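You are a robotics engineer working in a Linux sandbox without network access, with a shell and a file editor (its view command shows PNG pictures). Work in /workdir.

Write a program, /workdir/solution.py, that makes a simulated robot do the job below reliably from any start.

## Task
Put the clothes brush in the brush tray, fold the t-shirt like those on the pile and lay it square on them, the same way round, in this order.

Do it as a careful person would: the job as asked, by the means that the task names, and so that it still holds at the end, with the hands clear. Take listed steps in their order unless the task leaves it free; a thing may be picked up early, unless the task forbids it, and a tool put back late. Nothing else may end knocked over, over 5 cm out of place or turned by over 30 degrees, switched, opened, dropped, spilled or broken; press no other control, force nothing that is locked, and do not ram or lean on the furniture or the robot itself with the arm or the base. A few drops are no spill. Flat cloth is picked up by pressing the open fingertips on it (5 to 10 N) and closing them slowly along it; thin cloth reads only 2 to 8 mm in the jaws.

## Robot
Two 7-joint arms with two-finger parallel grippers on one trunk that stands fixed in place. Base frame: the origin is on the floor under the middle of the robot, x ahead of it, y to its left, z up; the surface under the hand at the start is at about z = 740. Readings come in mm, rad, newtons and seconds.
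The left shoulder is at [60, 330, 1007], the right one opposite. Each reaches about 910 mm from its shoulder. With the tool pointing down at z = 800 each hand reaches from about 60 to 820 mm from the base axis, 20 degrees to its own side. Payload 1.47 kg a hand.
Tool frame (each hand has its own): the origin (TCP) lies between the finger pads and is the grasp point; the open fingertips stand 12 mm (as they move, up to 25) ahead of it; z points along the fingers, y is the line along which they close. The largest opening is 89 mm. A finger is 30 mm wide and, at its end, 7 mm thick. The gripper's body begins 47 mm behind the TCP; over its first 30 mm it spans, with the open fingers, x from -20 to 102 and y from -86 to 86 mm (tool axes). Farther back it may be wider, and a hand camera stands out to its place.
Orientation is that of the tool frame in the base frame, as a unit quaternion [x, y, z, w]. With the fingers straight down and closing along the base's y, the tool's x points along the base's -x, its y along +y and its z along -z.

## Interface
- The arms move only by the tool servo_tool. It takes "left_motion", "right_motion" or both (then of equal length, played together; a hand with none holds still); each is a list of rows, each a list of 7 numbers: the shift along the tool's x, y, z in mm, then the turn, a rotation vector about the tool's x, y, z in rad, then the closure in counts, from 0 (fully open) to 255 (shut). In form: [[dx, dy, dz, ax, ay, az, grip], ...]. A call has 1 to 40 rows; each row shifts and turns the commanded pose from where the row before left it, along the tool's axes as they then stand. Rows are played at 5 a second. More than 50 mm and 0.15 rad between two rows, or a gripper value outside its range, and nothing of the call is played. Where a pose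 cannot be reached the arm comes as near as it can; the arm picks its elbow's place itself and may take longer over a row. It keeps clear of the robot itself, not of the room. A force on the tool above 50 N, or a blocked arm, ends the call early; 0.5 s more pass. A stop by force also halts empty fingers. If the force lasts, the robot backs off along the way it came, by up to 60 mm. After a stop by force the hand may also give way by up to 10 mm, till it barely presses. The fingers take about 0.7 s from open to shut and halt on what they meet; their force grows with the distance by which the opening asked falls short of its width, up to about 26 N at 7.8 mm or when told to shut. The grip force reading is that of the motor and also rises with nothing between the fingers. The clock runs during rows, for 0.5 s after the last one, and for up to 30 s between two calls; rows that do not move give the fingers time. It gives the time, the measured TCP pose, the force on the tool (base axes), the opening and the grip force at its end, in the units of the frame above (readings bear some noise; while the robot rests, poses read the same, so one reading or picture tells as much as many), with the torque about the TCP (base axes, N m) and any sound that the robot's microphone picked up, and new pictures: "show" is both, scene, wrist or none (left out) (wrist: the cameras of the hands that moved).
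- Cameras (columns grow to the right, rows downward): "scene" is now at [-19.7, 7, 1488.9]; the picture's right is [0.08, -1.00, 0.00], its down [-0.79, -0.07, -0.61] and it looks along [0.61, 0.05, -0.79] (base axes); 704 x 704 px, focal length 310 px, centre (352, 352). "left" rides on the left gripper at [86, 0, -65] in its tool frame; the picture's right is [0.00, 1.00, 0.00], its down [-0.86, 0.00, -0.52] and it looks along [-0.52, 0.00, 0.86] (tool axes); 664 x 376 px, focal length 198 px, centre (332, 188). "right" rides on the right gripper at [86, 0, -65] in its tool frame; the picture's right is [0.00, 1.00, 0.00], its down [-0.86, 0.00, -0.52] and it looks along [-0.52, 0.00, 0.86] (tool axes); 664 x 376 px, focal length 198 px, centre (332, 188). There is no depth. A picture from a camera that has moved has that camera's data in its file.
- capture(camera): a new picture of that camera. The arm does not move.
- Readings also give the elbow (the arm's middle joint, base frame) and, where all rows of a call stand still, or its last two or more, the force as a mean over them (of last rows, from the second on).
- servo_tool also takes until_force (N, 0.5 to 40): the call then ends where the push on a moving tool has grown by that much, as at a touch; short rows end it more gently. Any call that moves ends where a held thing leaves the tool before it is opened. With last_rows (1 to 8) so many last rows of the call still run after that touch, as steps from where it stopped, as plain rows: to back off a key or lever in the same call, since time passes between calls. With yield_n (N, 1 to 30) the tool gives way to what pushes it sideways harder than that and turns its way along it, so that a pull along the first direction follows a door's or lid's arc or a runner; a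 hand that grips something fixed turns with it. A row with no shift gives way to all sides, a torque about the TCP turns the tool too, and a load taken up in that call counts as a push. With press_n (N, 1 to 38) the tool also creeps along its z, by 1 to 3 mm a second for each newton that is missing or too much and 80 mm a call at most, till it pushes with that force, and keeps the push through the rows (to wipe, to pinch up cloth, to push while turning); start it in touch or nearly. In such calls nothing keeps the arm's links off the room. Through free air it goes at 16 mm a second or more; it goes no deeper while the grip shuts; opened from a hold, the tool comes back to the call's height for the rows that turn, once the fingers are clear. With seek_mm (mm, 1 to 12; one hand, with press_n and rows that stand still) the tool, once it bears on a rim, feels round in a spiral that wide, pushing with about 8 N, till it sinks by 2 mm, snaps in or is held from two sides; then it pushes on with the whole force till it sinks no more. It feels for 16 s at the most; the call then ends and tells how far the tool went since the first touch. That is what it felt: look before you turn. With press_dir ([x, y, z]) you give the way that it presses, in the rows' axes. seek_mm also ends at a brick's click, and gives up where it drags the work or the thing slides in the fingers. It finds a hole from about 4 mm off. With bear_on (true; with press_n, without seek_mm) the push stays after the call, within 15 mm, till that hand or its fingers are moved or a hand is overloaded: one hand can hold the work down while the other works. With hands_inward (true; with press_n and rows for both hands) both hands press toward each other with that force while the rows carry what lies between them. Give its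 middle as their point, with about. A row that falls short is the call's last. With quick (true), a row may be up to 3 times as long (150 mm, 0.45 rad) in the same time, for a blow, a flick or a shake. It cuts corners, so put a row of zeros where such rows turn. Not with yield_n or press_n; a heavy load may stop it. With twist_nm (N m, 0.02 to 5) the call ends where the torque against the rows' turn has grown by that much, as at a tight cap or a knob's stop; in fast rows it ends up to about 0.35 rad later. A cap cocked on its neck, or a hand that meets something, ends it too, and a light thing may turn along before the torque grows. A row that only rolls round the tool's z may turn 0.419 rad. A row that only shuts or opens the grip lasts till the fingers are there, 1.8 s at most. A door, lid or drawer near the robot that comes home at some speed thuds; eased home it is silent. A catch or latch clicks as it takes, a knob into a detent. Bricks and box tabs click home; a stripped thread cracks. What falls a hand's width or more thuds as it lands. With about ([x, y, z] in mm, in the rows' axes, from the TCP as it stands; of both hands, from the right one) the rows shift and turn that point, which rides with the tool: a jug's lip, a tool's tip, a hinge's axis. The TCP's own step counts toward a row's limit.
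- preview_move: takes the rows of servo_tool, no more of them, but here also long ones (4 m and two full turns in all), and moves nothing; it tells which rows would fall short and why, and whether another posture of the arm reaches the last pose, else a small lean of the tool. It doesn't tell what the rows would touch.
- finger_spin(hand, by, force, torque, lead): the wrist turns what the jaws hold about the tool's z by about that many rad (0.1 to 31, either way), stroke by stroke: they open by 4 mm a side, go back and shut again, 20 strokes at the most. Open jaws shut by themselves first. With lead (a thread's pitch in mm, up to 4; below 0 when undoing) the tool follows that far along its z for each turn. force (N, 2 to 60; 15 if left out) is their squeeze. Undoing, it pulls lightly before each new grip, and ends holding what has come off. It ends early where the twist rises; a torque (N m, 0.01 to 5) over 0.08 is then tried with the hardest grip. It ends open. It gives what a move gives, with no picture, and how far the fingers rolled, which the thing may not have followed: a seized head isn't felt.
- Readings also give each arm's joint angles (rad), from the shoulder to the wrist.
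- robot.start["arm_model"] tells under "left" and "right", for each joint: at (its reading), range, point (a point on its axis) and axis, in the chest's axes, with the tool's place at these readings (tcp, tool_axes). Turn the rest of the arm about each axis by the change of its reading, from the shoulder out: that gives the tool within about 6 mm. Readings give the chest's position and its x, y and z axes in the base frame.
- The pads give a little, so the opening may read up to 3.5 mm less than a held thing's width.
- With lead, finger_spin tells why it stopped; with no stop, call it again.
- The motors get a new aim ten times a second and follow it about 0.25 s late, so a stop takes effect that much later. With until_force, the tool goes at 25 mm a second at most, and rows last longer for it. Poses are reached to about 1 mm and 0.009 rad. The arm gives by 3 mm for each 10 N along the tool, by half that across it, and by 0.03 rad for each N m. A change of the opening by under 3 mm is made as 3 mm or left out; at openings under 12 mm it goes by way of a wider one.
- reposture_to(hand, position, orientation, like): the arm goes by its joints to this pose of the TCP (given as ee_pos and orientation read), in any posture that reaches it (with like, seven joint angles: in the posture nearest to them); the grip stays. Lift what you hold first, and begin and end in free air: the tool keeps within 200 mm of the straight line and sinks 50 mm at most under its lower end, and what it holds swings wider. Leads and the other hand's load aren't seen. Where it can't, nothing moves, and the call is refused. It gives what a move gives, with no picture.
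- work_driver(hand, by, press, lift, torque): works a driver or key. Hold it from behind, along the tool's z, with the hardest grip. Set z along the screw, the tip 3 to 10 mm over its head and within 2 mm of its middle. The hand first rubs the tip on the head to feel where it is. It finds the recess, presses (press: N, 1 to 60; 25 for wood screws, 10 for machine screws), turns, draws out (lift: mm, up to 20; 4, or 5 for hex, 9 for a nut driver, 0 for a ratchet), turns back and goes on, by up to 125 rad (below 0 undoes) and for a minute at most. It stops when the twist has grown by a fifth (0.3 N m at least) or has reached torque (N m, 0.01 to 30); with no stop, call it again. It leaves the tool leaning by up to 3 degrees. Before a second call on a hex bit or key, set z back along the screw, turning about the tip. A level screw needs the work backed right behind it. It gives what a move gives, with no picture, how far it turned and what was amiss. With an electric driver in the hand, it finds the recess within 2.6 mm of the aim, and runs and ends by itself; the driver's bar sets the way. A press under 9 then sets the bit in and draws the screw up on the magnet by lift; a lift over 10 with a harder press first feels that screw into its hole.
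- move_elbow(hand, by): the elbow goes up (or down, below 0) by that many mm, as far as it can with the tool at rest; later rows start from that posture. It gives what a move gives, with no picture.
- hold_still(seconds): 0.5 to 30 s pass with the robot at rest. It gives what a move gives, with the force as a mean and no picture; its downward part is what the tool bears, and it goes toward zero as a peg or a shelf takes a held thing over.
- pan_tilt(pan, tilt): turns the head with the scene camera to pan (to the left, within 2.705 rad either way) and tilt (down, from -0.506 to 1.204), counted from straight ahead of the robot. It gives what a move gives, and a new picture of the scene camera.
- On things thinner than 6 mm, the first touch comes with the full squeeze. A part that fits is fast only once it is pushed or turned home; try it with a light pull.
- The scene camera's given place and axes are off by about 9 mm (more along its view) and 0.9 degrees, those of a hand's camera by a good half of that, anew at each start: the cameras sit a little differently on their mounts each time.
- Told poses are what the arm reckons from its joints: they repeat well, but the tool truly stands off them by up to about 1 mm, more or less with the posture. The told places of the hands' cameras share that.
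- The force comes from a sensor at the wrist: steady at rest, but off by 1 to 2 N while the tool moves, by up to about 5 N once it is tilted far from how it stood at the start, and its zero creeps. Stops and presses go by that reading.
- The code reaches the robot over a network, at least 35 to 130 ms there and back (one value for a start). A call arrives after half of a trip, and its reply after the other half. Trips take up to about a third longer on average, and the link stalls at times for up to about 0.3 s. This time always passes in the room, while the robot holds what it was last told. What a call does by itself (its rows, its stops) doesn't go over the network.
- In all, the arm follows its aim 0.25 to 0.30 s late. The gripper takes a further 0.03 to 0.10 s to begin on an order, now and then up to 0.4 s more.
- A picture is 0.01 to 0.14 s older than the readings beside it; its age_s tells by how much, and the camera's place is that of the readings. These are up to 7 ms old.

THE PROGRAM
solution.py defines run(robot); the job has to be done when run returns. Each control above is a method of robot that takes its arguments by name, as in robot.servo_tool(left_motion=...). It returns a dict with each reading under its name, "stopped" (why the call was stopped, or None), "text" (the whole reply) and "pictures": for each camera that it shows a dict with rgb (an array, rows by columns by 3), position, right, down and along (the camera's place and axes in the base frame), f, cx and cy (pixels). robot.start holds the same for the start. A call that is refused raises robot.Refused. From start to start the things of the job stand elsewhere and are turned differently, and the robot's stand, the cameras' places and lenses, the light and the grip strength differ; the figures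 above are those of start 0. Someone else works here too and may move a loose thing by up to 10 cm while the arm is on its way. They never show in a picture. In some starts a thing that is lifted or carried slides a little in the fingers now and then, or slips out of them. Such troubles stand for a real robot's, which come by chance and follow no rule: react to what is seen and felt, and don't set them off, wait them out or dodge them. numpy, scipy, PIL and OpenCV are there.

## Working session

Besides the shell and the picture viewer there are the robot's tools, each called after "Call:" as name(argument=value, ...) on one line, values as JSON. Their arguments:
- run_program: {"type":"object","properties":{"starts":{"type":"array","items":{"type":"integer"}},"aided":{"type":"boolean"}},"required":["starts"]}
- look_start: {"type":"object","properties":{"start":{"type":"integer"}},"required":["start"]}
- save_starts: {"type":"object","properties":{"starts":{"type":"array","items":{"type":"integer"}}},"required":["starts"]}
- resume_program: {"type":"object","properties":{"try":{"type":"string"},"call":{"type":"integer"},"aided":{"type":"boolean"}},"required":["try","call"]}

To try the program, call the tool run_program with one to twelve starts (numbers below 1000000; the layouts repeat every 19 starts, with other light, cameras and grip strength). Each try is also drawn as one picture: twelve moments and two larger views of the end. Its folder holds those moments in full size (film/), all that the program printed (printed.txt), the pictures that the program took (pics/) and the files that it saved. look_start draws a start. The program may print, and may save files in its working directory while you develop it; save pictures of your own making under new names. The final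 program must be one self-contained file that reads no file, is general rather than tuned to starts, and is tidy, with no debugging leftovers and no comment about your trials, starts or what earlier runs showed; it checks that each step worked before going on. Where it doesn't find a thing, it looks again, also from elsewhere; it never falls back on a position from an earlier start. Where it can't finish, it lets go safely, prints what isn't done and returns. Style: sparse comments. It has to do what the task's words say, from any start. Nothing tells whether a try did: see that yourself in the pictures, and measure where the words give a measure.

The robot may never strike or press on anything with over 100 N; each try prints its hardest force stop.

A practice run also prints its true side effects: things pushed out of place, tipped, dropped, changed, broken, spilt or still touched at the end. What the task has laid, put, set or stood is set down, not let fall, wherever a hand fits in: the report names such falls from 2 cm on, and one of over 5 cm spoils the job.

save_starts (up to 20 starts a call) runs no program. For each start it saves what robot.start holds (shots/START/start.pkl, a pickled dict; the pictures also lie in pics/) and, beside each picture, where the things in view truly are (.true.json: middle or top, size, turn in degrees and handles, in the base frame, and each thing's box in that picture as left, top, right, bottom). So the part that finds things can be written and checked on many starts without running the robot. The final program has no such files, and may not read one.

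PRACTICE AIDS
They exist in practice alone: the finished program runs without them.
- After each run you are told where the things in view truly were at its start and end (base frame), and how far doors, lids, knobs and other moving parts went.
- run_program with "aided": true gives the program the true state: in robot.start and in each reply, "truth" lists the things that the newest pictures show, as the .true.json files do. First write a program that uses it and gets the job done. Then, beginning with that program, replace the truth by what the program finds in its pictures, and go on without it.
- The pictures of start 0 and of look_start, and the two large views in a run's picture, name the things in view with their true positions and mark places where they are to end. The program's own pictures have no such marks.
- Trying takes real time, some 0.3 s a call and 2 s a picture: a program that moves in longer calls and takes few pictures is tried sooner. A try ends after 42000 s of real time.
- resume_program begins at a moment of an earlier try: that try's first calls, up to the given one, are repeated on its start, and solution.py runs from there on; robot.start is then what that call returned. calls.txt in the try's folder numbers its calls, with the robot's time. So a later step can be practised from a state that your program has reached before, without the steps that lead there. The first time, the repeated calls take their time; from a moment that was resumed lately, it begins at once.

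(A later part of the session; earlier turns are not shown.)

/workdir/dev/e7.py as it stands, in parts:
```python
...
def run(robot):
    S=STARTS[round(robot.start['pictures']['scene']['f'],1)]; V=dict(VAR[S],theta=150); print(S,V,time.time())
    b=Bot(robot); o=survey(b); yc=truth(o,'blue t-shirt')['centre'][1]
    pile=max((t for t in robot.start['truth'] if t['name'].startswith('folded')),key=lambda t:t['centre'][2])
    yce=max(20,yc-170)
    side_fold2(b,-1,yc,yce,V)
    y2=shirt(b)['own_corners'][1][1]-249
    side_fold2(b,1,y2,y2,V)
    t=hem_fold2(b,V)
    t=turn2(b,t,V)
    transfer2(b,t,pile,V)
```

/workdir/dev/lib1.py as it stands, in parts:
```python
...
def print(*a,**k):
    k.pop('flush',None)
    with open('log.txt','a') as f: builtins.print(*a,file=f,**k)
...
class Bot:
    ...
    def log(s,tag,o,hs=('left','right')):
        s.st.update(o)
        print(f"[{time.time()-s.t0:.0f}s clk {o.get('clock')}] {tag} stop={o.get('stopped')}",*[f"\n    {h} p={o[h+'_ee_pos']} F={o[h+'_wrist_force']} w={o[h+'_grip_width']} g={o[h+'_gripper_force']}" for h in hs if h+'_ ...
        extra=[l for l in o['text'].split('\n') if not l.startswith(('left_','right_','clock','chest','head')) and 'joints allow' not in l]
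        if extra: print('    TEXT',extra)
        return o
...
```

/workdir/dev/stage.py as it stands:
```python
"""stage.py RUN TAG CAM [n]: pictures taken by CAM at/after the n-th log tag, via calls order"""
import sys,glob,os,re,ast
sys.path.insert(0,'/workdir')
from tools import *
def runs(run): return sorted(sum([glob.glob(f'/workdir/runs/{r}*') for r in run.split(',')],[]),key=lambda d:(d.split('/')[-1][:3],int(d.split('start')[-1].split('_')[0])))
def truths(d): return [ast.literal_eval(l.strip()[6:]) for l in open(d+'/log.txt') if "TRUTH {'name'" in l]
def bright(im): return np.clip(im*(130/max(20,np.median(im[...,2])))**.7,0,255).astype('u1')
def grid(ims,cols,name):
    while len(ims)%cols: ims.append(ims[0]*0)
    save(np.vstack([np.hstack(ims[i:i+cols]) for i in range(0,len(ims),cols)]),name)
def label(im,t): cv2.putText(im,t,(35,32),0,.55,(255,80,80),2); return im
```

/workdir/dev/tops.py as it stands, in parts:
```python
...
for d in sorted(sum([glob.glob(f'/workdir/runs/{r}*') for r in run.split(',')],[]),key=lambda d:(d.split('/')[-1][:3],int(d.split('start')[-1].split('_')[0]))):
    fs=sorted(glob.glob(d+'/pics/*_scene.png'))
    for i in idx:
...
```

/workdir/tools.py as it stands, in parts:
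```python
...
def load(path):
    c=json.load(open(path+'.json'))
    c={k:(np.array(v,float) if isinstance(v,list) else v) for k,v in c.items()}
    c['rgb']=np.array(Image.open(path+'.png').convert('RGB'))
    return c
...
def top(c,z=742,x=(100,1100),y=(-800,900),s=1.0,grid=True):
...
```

View /workdir/view/a.png

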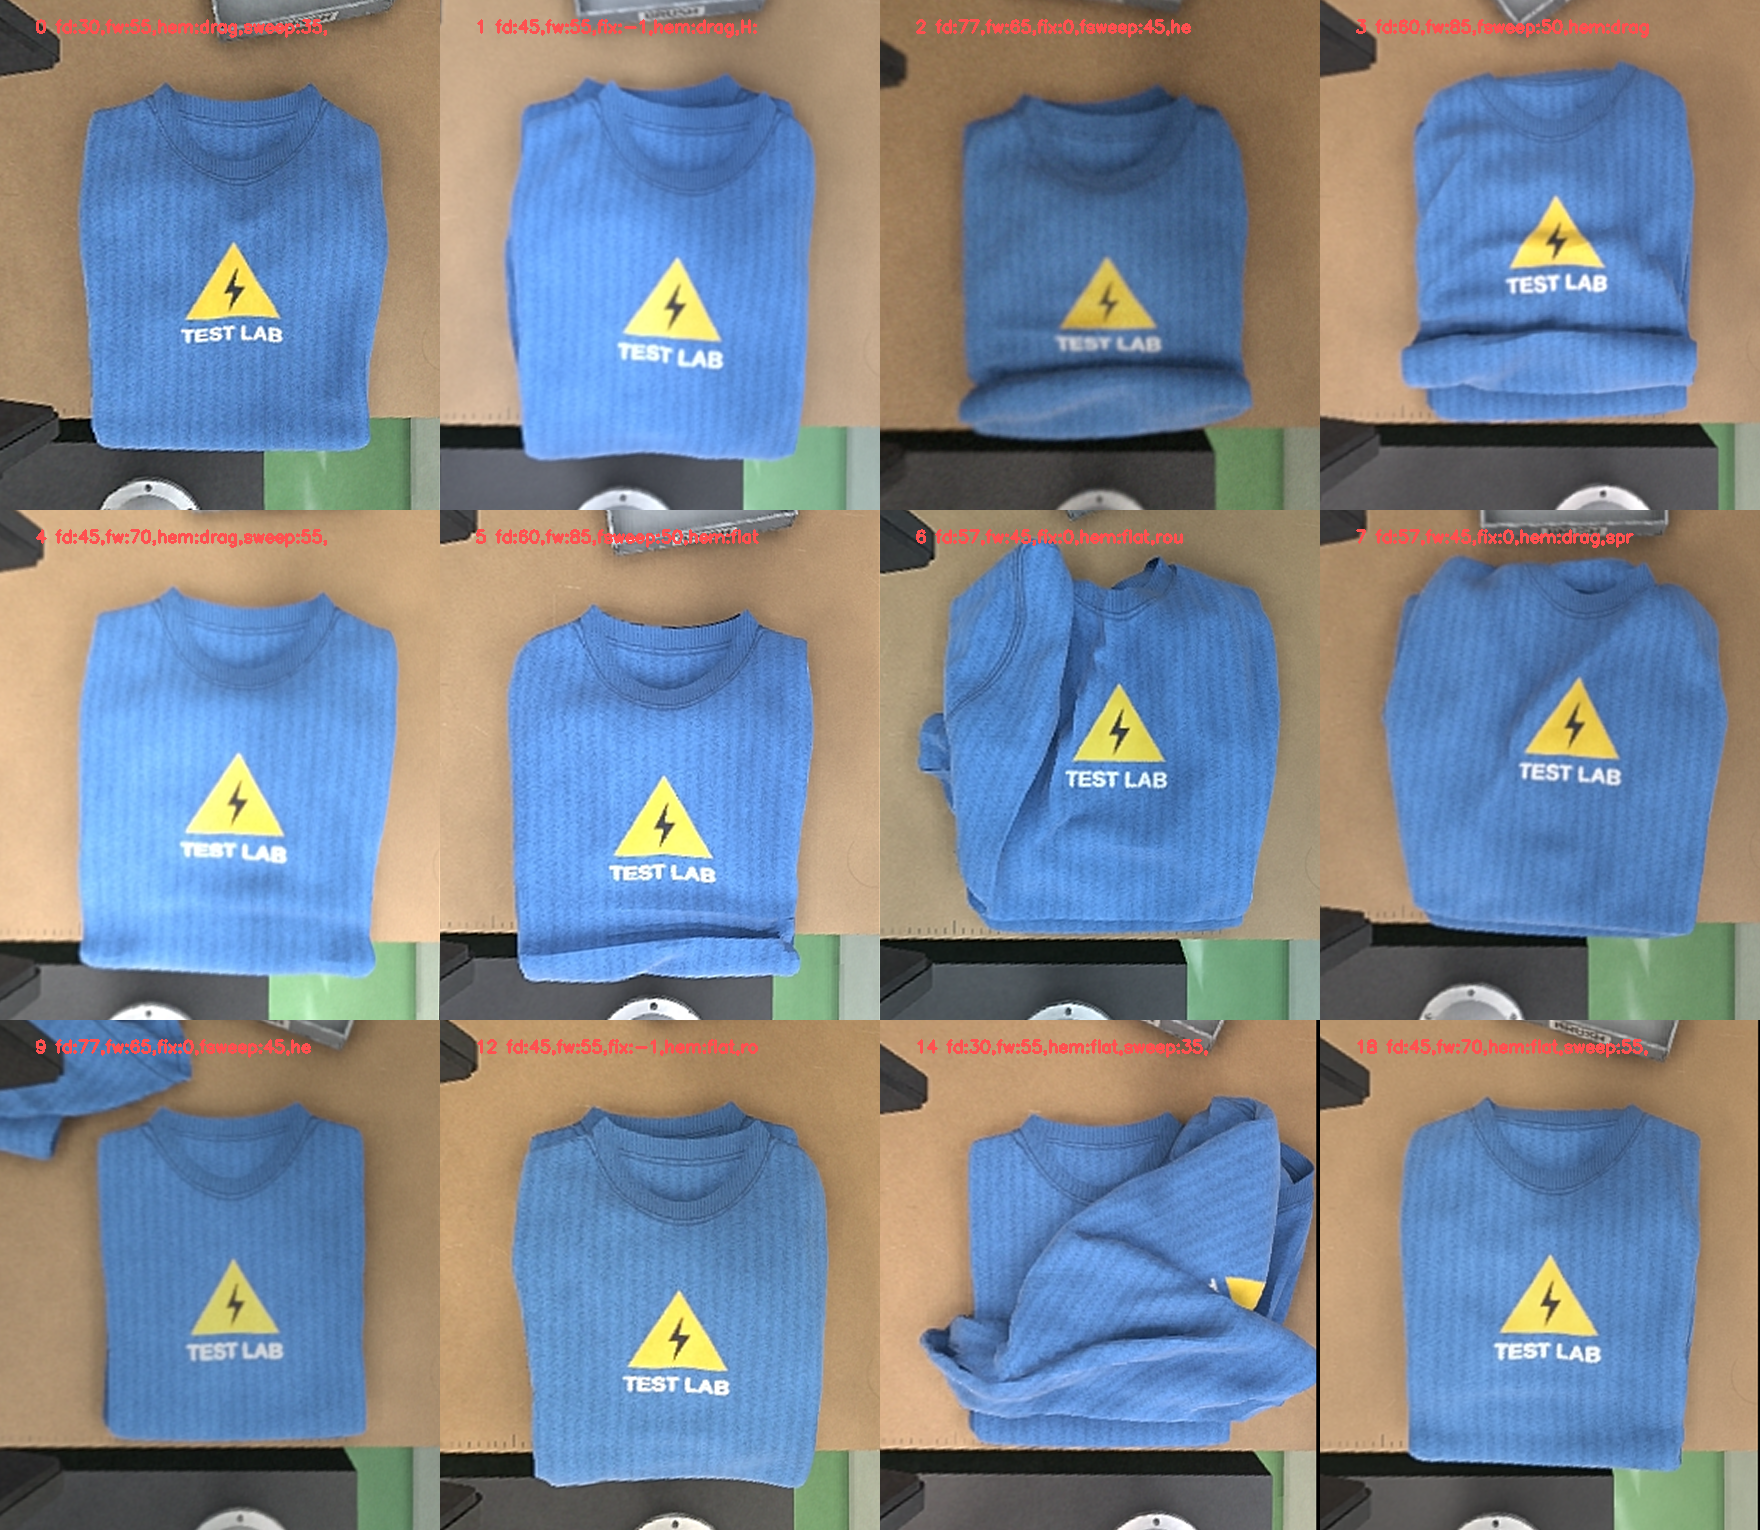

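```bash
cd /workdir; for s in 0 1 4 12 18 14; do echo "== s$s"; grep -v TRUTH runs/009_start$s/log.txt | tail -52 | grep -A2 -E "shut|lift|carry|lay|release" | grep -v "^--" | cut -c1-110 | paste - - - | sed 's/  */ /g; s/stop=None//' | cut -c1-230; done
python - <<'E'
import sys; sys.path.insert(0,'dev')
from stage import *
for d in runs('009'):
    s=d.split('start')[-1]
    if s not in('0','1','4','12','18','14','3','2'): continue
    T=truths(d); print('s',s,[t['top_z'] for t in T])
    for t in T[-6:]: print('   neck',t['neck'],'hem',t['own_corners'][:2],'C',[c[:2] for c in t['corners']])
A=[];B=[]
for d in runs('009'):
    s=d.split('start')[-1]; V=eval(re.search(r'\{.*\}',open(d+'/log.txt').readline())[0])
    fs=sorted(glob.glob(d+'/pics/*_scene.png'))
    x0=270 if V['hem']=='drag' else 430
    A.append(label(bright(top(load(fs[-6][:-4]),750,(x0,x0+520),(-160,220),1.25)),s+' '+V['hem']+str([V.get(k,'') for k in('spread','H','round','hs')]).replace("'",'').replace(' ','')))
    B.append(label(bright(top(load(fs[4][:-4]),750,(150,950),(-160,220),1.25)),s+' sw%d fz%d'%(V.get('sweep',35),V.get('fz',0))))
grid(A,6,'a'); grid(B,6,'c')
E
```

```text
== s0
[3666s clk 125.3] shut  	 left p=[635.1, 99.1, 775.0] F=[0.5, -1.6, 7.3] w=7.9 g=23.6 	 right p=[517.0, -94.4, 773.7] F=[1.7, 0.7, 6.6] w=7.2 g=20.0
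[3994s clk 129.9] lift  	 left p=[480.7, 194.3, 1170.1] F=[-1.1, -0.2, -0.7] w=7.2 g=21.8 	 right p=[361.6, -0.8, 1170.4] F=[-0.3, 0.4, -1.1] w=7.2 g=18.8
[4281s clk 134.4] carry  	 left p=[550.4, -298.5, 1167.8] F=[1.1, -1.5, -0.6] w=6.8 g=20.3 	 right p=[558.2, -534.2, 1175.3] F=[-0.9, 0.0, -1.0] w=6.8 g=19.2
[4505s clk 138.0] lay  	 left p=[237.2, -311.6, 821.2] F=[1.1, -0.3, 5.6] w=6.8 g=20.0 	 right p=[242.4, -541.9, 817.4] F=[1.8, 1.4, 4.1] w=6.5 g=17.8
[4641s clk 140.2] release stop=stopped in row 8 (left hand): the arm was blocked (arm near the other arm); the	 left p=[184.1, -312.8, 825.5] F=[-0.6, -0.6, 2.7] w=44.5 g=0.1 	 right p=[190.7, -542.2, 821.2] F=[-0.3, 0.4, 0.1] w=4
== s1
[3887s clk 121.2] shut  	 left p=[662.3, 77.6, 774.5] F=[-1.5, 0.6, 7.1] w=8.4 g=20.9 	 right p=[539.4, -114.9, 775.5] F=[-1.2, 2.1, 7.7] w=10.3 g=25.6
[4173s clk 125.0] lift  	 left p=[498.0, 180.4, 1193.4] F=[0.4, -0.6, -0.7] w=7.9 g=19.8 	 right p=[376.8, -13.0, 1193.0] F=[0.1, 0.1, -0.5] w=10.0 g=25.7
[4452s clk 129.5] carry  	 left p=[549.3, -244.7, 1192.0] F=[0.5, -0.3, 1.0] w=7.6 g=18.1 	 right p=[558.8, -479.1, 1197.0] F=[0.8, 0.0, -1.1] w=9.2 g=22.8
[4663s clk 132.9] lay  	 left p=[213.9, -260.3, 820.3] F=[3.7, -0.4, 6.2] w=7.9 g=19.8 	 right p=[219.0, -486.9, 819.2] F=[3.0, 0.2, 8.2] w=9.2 g=22.2
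[4825s clk 136.2] release  	 left p=[154.8, -260.9, 886.5] F=[0.6, -0.4, 0.0] w=44.9 g=0.1 	 right p=[160.6, -488.4, 886.0] F=[-0.7, 0.4, 0.5] w=44.4 g=0.1
== s4
[3965s clk 120.3] shut  	 left p=[622.6, 102.2, 774.2] F=[0.8, -0.4, 7.9] w=8.1 g=26.4 	 right p=[504.3, -91.1, 774.3] F=[2.6, -0.5, 7.6] w=8.1 g=21.1
[4257s clk 123.8] lift  	 left p=[475.5, 193.7, 1154.5] F=[-0.2, -0.4, -0.5] w=7.6 g=25.9 	 right p=[356.1, -1.4, 1155.2] F=[0.1, 0.6, -0.8] w=7.6 g=20.4
[4509s clk 128.3] carry  	 left p=[547.7, -299.6, 1154.8] F=[0.3, -0.9, -1.2] w=7.6 g=25.3 	 right p=[554.7, -535.9, 1157.9] F=[0.0, 0.6, 0.0] w=7.6 g=19.5
[4724s clk 131.8] lay  	 left p=[253.6, -307.1, 821.7] F=[2.2, -0.4, 4.4] w=7.6 g=25.6 	 right p=[254.0, -534.8, 818.6] F=[2.8, 0.3, 2.5] w=7.6 g=19.6
[4891s clk 135.1] release  	 left p=[194.5, -306.4, 887.0] F=[0.1, 0.1, 0.2] w=45.6 g=0.1 	 right p=[196.2, -534.3, 887.6] F=[0.2, 0.1, -0.5] w=44.3 g=0.0
== s12
[3986s clk 130.2] shut  	 left p=[658.4, 84.0, 773.5] F=[-2.3, 0.8, 7.1] w=7.6 g=22.1 	 right p=[535.4, -107.5, 773.9] F=[-0.8, 1.7, 6.9] w=7.2 g=25.1
[4338s clk 134.9] lift  	 left p=[501.3, 186.8, 1183.8] F=[-0.7, -0.2, -1.0] w=7.2 g=21.6 	 right p=[376.8, -7.3, 1182.1] F=[0.2, 0.2, -0.7] w=7.2 g=24.3
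[4585s clk 139.4] carry  	 left p=[548.3, -198.0, 1182.7] F=[-0.2, -0.5, -0.9] w=6.8 g=20.2 	 right p=[556.5, -434.1, 1188.3] F=[-0.2, 0.7, -0.4] w=6.8 g=24.0
[4809s clk 143.0] lay  	 left p=[213.5, -212.5, 820.2] F=[2.4, -0.3, 4.3] w=6.8 g=20.2 	 right p=[216.3, -439.6, 819.3] F=[1.3, 0.3, 3.0] w=7.2 g=25.1
[4988s clk 146.3] release  	 left p=[154.1, -211.9, 887.0] F=[-0.2, 0.3, -0.5] w=44.8 g=0.1 	 right p=[159.0, -440.8, 889.1] F=[0.2, -0.3, 0.1] w=44.8 g=0.0
== s18
[3832s clk 127.2] shut  	 left p=[618.1, 105.7, 773.2] F=[0.7, -1.3, 7.6] w=7.6 g=19.0 	 right p=[490.8, -82.9, 773.5] F=[1.9, -0.9, 7.1] w=8.4 g=20.3
[4100s clk 131.2] lift  	 left p=[478.9, 203.3, 1149.3] F=[-0.6, -0.6, -0.2] w=7.2 g=18.4 	 right p=[350.6, 9.5, 1149.4] F=[0.3, 0.6, -1.0] w=8.0 g=19.0
[4387s clk 135.7] carry  	 left p=[550.8, -259.6, 1146.0] F=[0.0, -0.3, -0.1] w=6.8 g=17.4 	 right p=[561.3, -497.7, 1149.8] F=[-0.6, 0.1, -0.4] w=7.6 g=17.8
[4603s clk 139.2] lay  	 left p=[252.4, -278.1, 820.2] F=[1.5, 0.2, 3.5] w=6.8 g=17.7 	 right p=[264.5, -506.2, 818.0] F=[2.3, 0.9, 4.8] w=7.2 g=17.0
[4751s clk 141.4] release  	 left p=[213.3, -277.7, 817.5] F=[-0.3, 0.2, 1.3] w=45.2 g=0.1 	 right p=[211.7, -508.0, 818.5] F=[2.4, 0.6, 3.7] w=45.2 g=0.7
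== s14
[4139s clk 123.1] shut  	 left p=[599.5, 128.3, 771.0] F=[1.3, -1.7, 7.0] w=8.2 g=24.0 	 right p=[449.2, -41.7, 775.9] F=[2.1, -0.8, 7.2] w=9.2 g=28.6
[4437s clk 126.8] lift  	 left p=[501.3, 218.3, 1076.0] F=[0.2, -0.2, -0.5] w=7.5 g=23.6 	 right p=[346.3, 46.0, 1075.6] F=[0.4, 0.0, -0.8] w=8.8 g=27.6
[4725s clk 131.3] carry  	 left p=[546.0, -142.6, 1074.3] F=[0.0, 0.0, -1.2] w=6.8 g=21.4 	 right p=[555.0, -379.3, 1078.1] F=[0.1, 0.4, -1.0] w=7.5 g=25.2
[4924s clk 134.1] lay  	 left p=[312.5, -151.7, 871.5] F=[0.0, 0.2, -1.0] w=6.5 g=20.6 	 right p=[306.5, -384.5, 863.0] F=[1.0, -0.1, -0.8] w=7.1 g=23.4
[4975s clk 135.2] release  	 left p=[305.3, -150.8, 871.1] F=[0.2, -0.2, -0.4] w=29.6 g=0.0 	 right p=[294.6, -385.1, 861.3] F=[0.2, 0.1, 0.0] w=30.3 g=0.1
s 0 [762.0, 764.0, 1101.0, 779.0, 778.0, 1165.0, 1171.0, 823.0, 820.0]
   neck [698.0, 34.0, 742.0] hem [[662.0, -26.0, 747.0], [650.0, 99.0, 747.0]] C [[357.0, -104.0], [680.0, -115.0], [683.0, 182.0], [350.0, 173.0]]
   neck [306.0, 173.0, 742.0] hem [[369.0, 204.0, 746.0], [312.0, 93.0, 746.0]] C [[525.0, -129.0], [668.0, 106.0], [401.0, 290.0], [238.0, 41.0]]
   neck [436.0, 80.0, 795.0] hem [[454.0, 187.0, 849.0], [367.0, 27.0, 853.0]] C [[360.0, -30.0], [505.0, 200.0], [437.0, 239.0], [297.0, 11.0]]
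   neck [582.0, -418.0, 808.0] hem [[560.0, -329.0, 854.0], [565.0, -517.0, 854.0]] C [[587.0, -576.0], [632.0, -287.0], [525.0, -291.0], [511.0, -553.0]]
   neck [572.0, -426.0, 781.0] hem [[501.0, -329.0, 788.0], [492.0, -529.0, 789.0]] C [[228.0, -561.0], [553.0, -574.0], [555.0, -277.0], [230.0, -291.0]]
   neck [543.0, -434.0, 781.0] hem [[477.0, -334.0, 788.0], [464.0, -535.0, 789.0]] C [[188.0, -561.0], [519.0, -581.0], [531.0, -285.0], [190.0, -291.0]]
s 1 [763.0, 769.0, 1057.0, 778.0, 780.0, 1195.0, 1200.0, 822.0, 820.0]
   neck [732.0, 1.0, 742.0] hem [[689.0, -45.0, 747.0], [694.0, 43.0, 746.0]] C [[705.0, -147.0], [730.0, 138.0], [393.0, 150.0], [390.0, -125.0]]
   neck [307.0, 170.0, 742.0] hem [[367.0, 189.0, 747.0], [319.0, 113.0, 746.0]] C [[522.0, -131.0], [666.0, 100.0], [403.0, 286.0], [239.0, 51.0]]
   neck [436.0, 58.0, 830.0] hem [[473.0, 162.0, 889.0], [403.0, 34.0, 897.0]] C [[369.0, -36.0], [521.0, 182.0], [459.0, 232.0], [329.0, -13.0]]
   neck [589.0, -381.0, 837.0] hem [[568.0, -292.0, 896.0], [566.0, -425.0, 900.0]] C [[583.0, -498.0], [599.0, -244.0], [534.0, -241.0], [544.0, -506.0]]
   neck [533.0, -395.0, 781.0] hem [[453.0, -290.0, 790.0], [439.0, -438.0, 783.0]] C [[508.0, -524.0], [517.0, -239.0], [210.0, -233.0], [209.0, -513.0]]
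   neck [529.0, -396.0, 781.0] hem [[451.0, -290.0, 790.0], [437.0, -438.0, 783.0]] C [[504.0, -525.0], [514.0, -239.0], [182.0, -241.0], [171.0, -502.0]]
s 2 [771.0, 772.0, 1057.0, 778.0, 777.0, 1142.0, 1150.0, 828.0, 833.0]
   neck [732.0, 20.0, 742.0] hem [[691.0, -28.0, 746.0], [689.0, 72.0, 747.0]] C [[711.0, -129.0], [725.0, 157.0], [395.0, 162.0], [397.0, -123.0]]
   neck [306.0, 168.0, 742.0] hem [[366.0, 186.0, 746.0], [316.0, 99.0, 748.0]] C [[512.0, -134.0], [667.0, 106.0], [403.0, 283.0], [237.0, 50.0]]
   neck [404.0, 101.0, 827.0] hem [[426.0, 166.0, 879.0], [366.0, 63.0, 879.0]] C [[364.0, -33.0], [515.0, 206.0], [428.0, 242.0], [288.0, 21.0]]
   neck [587.0, -340.0, 830.0] hem [[555.0, -276.0, 891.0], [554.0, -385.0, 882.0]] C [[526.0, -464.0], [611.0, -460.0], [599.0, -189.0], [535.0, -208.0]]
   neck [535.0, -344.0, 781.0] hem [[460.0, -284.0, 787.0], [463.0, -393.0, 790.0]] C [[265.0, -477.0], [525.0, -465.0], [522.0, -210.0], [257.0, -205.0]]
   neck [535.0, -344.0, 781.0] hem [[460.0, -284.0, 786.0], [463.0, -393.0, 789.0]] C [[229.0, -481.0], [525.0, -465.0], [523.0, -210.0], [218.0, -202.0]]
s 3 [769.0, 773.0, 1096.0, 779.0, 781.0, 1152.0, 1152.0, 904.0, 833.0]
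   neck [696.0, 66.0, 742.0] hem [[654.0, 15.0, 746.0], [654.0, 130.0, 750.0]] C [[364.0, -87.0], [681.0, -84.0], [688.0, 191.0], [347.0, 196.0]]
   neck [309.0, 170.0, 742.0] hem [[373.0, 188.0, 746.0], [308.0, 93.0, 748.0]] C [[512.0, -128.0], [670.0, 99.0], [407.0, 284.0], [242.0, 63.0]]
   neck [418.0, 99.0, 805.0] hem [[432.0, 168.0, 859.0], [368.0, 52.0, 858.0]] C [[336.0, -9.0], [499.0, 228.0], [447.0, 241.0], [295.0, 51.0]]
   neck [584.0, -268.0, 813.0] hem [[557.0, -217.0, 870.0], [575.0, -342.0, 860.0]] C [[573.0, -410.0], [602.0, -149.0], [554.0, -127.0], [515.0, -381.0]]
   neck [583.0, -275.0, 766.0] hem [[483.0, -221.0, 781.0], [505.0, -343.0, 789.0]] C [[554.0, -396.0], [553.0, -154.0], [328.0, -141.0], [303.0, -407.0]]
   neck [582.0, -275.0, 767.0] hem [[483.0, -221.0, 781.0], [505.0, -343.0, 789.0]] C [[259.0, -415.0], [573.0, -378.0], [553.0, -154.0], [264.0, -136.0]]
s 4 [768.0, 767.0, 1096.0, 778.0, 777.0, 1160.0, 1167.0, 826.0, 814.0]
   neck [697.0, 35.0, 742.0] hem [[654.0, -46.0, 746.0], [643.0, 107.0, 749.0]] C [[362.0, -116.0], [681.0, -115.0], [680.0, 179.0], [347.0, 169.0]]
   neck [308.0, 171.0, 742.0] hem [[389.0, 213.0, 746.0], [311.0, 81.0, 748.0]] C [[523.0, -137.0], [671.0, 106.0], [405.0, 286.0], [239.0, 43.0]]
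   neck [432.0, 90.0, 791.0] hem [[454.0, 167.0, 859.0], [372.0, 32.0, 853.0]] C [[343.0, -27.0], [502.0, 206.0], [446.0, 238.0], [302.0, 34.0]]
   neck [570.0, -411.0, 804.0] hem [[555.0, -346.0, 874.0], [564.0, -502.0, 854.0]] C [[580.0, -560.0], [616.0, -280.0], [540.0, -294.0], [513.0, -539.0]]
   neck [572.0, -424.0, 781.0] hem [[485.0, -348.0, 785.0], [485.0, -506.0, 793.0]] C [[553.0, -572.0], [557.0, -274.0], [246.0, -279.0], [238.0, -554.0]]
   neck [548.0, -438.0, 781.0] hem [[468.0, -357.0, 785.0], [461.0, -515.0, 793.0]] C [[524.0, -584.0], [541.0, -288.0], [202.0, -278.0], [191.0, -553.0]]
s 12 [772.0, 780.0, 779.0, 776.0, 1186.0, 1192.0, 823.0, 820.0]
   neck [868.0, -14.0, 742.0] hem [[845.0, -63.0, 751.0], [843.0, 12.0, 744.0]] C [[840.0, -155.0], [872.0, 121.0], [550.0, 148.0], [525.0, -125.0]]
   neck [307.0, 165.0, 742.0] hem [[351.0, 198.0, 749.0], [317.0, 129.0, 744.0]] C [[517.0, -124.0], [663.0, 106.0], [400.0, 276.0], [239.0, 46.0]]
   neck [447.0, 70.0, 824.0] hem [[473.0, 181.0, 870.0], [393.0, 29.0, 868.0]] C [[369.0, -34.0], [522.0, 197.0], [471.0, 231.0], [318.0, 19.0]]
   neck [592.0, -328.0, 833.0] hem [[550.0, -226.0, 879.0], [566.0, -402.0, 875.0]] C [[584.0, -459.0], [597.0, -181.0], [523.0, -185.0], [508.0, -447.0]]
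   neck [526.0, -337.0, 781.0] hem [[464.0, -226.0, 783.0], [452.0, -414.0, 791.0]] C [[203.0, -462.0], [502.0, -480.0], [512.0, -188.0], [203.0, -198.0]]
   neck [526.0, -337.0, 781.0] hem [[464.0, -226.0, 783.0], [453.0, -414.0, 790.0]] C [[173.0, -460.0], [503.0, -479.0], [513.0, -188.0], [174.0, -205.0]]
s 14 [770.0, 771.0, 792.0, 802.0, 1083.0, 1089.0, 880.0, 842.0]
   neck [885.0, 62.0, 742.0] hem [[752.0, -171.0, 742.0], [839.0, 81.0, 757.0]] C [[671.0, -217.0], [868.0, -88.0], [874.0, 197.0], [564.0, 193.0]]
   neck [328.0, 160.0, 742.0] hem [[595.0, 210.0, 742.0], [342.0, 113.0, 757.0]] C [[405.0, -128.0], [680.0, 181.0], [451.0, 244.0], [232.0, 69.0]]
   neck [287.0, 53.0, 776.0] hem [[541.0, 266.0, 982.0], [327.0, 138.0, 868.0]] C [[312.0, -43.0], [558.0, 282.0], [533.0, 294.0], [269.0, -10.0]]
   neck [524.0, -377.0, 781.0] hem [[599.0, -118.0, 977.0], [502.0, -322.0, 867.0]] C [[544.0, -470.0], [590.0, -476.0], [587.0, -86.0], [543.0, -89.0]]
   neck [507.0, -392.0, 781.0] hem [[308.0, -97.0, 767.0], [420.0, -338.0, 781.0]] C [[286.0, -477.0], [526.0, -483.0], [325.0, -94.0], [279.0, -84.0]]
   neck [507.0, -392.0, 781.0] hem [[317.0, -115.0, 745.0], [420.0, -338.0, 781.0]] C [[313.0, -485.0], [584.0, -388.0], [314.0, -74.0], [245.0, -175.0]]
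s 18 [773.0, 764.0, 780.0, 780.0, 1153.0, 1153.0, 828.0, 827.0]
   neck [897.0, 23.0, 742.0] hem [[870.0, -15.0, 749.0], [867.0, 84.0, 746.0]] C [[876.0, -126.0], [893.0, 161.0], [562.0, 168.0], [561.0, -107.0]]
   neck [306.0, 176.0, 742.0] hem [[355.0, 193.0, 750.0], [303.0, 109.0, 746.0]] C [[512.0, -123.0], [662.0, 103.0], [405.0, 290.0], [237.0, 57.0]]
   neck [422.0, 95.0, 784.0] hem [[433.0, 182.0, 840.0], [362.0, 34.0, 839.0]] C [[353.0, -13.0], [498.0, 210.0], [446.0, 249.0], [296.0, 32.0]]
   neck [596.0, -381.0, 789.0] hem [[552.0, -306.0, 842.0], [583.0, -470.0, 839.0]] C [[528.0, -498.0], [593.0, -521.0], [603.0, -227.0], [531.0, -249.0]]
   neck [581.0, -381.0, 771.0] hem [[508.0, -310.0, 783.0], [501.0, -485.0, 783.0]] C [[252.0, -526.0], [560.0, -528.0], [556.0, -234.0], [249.0, -253.0]]
   neck [564.0, -403.0, 775.0] hem [[496.0, -326.0, 782.0], [477.0, -500.0, 782.0]] C [[533.0, -547.0], [547.0, -254.0], [216.0, -259.0], [207.0, -523.0]]
```

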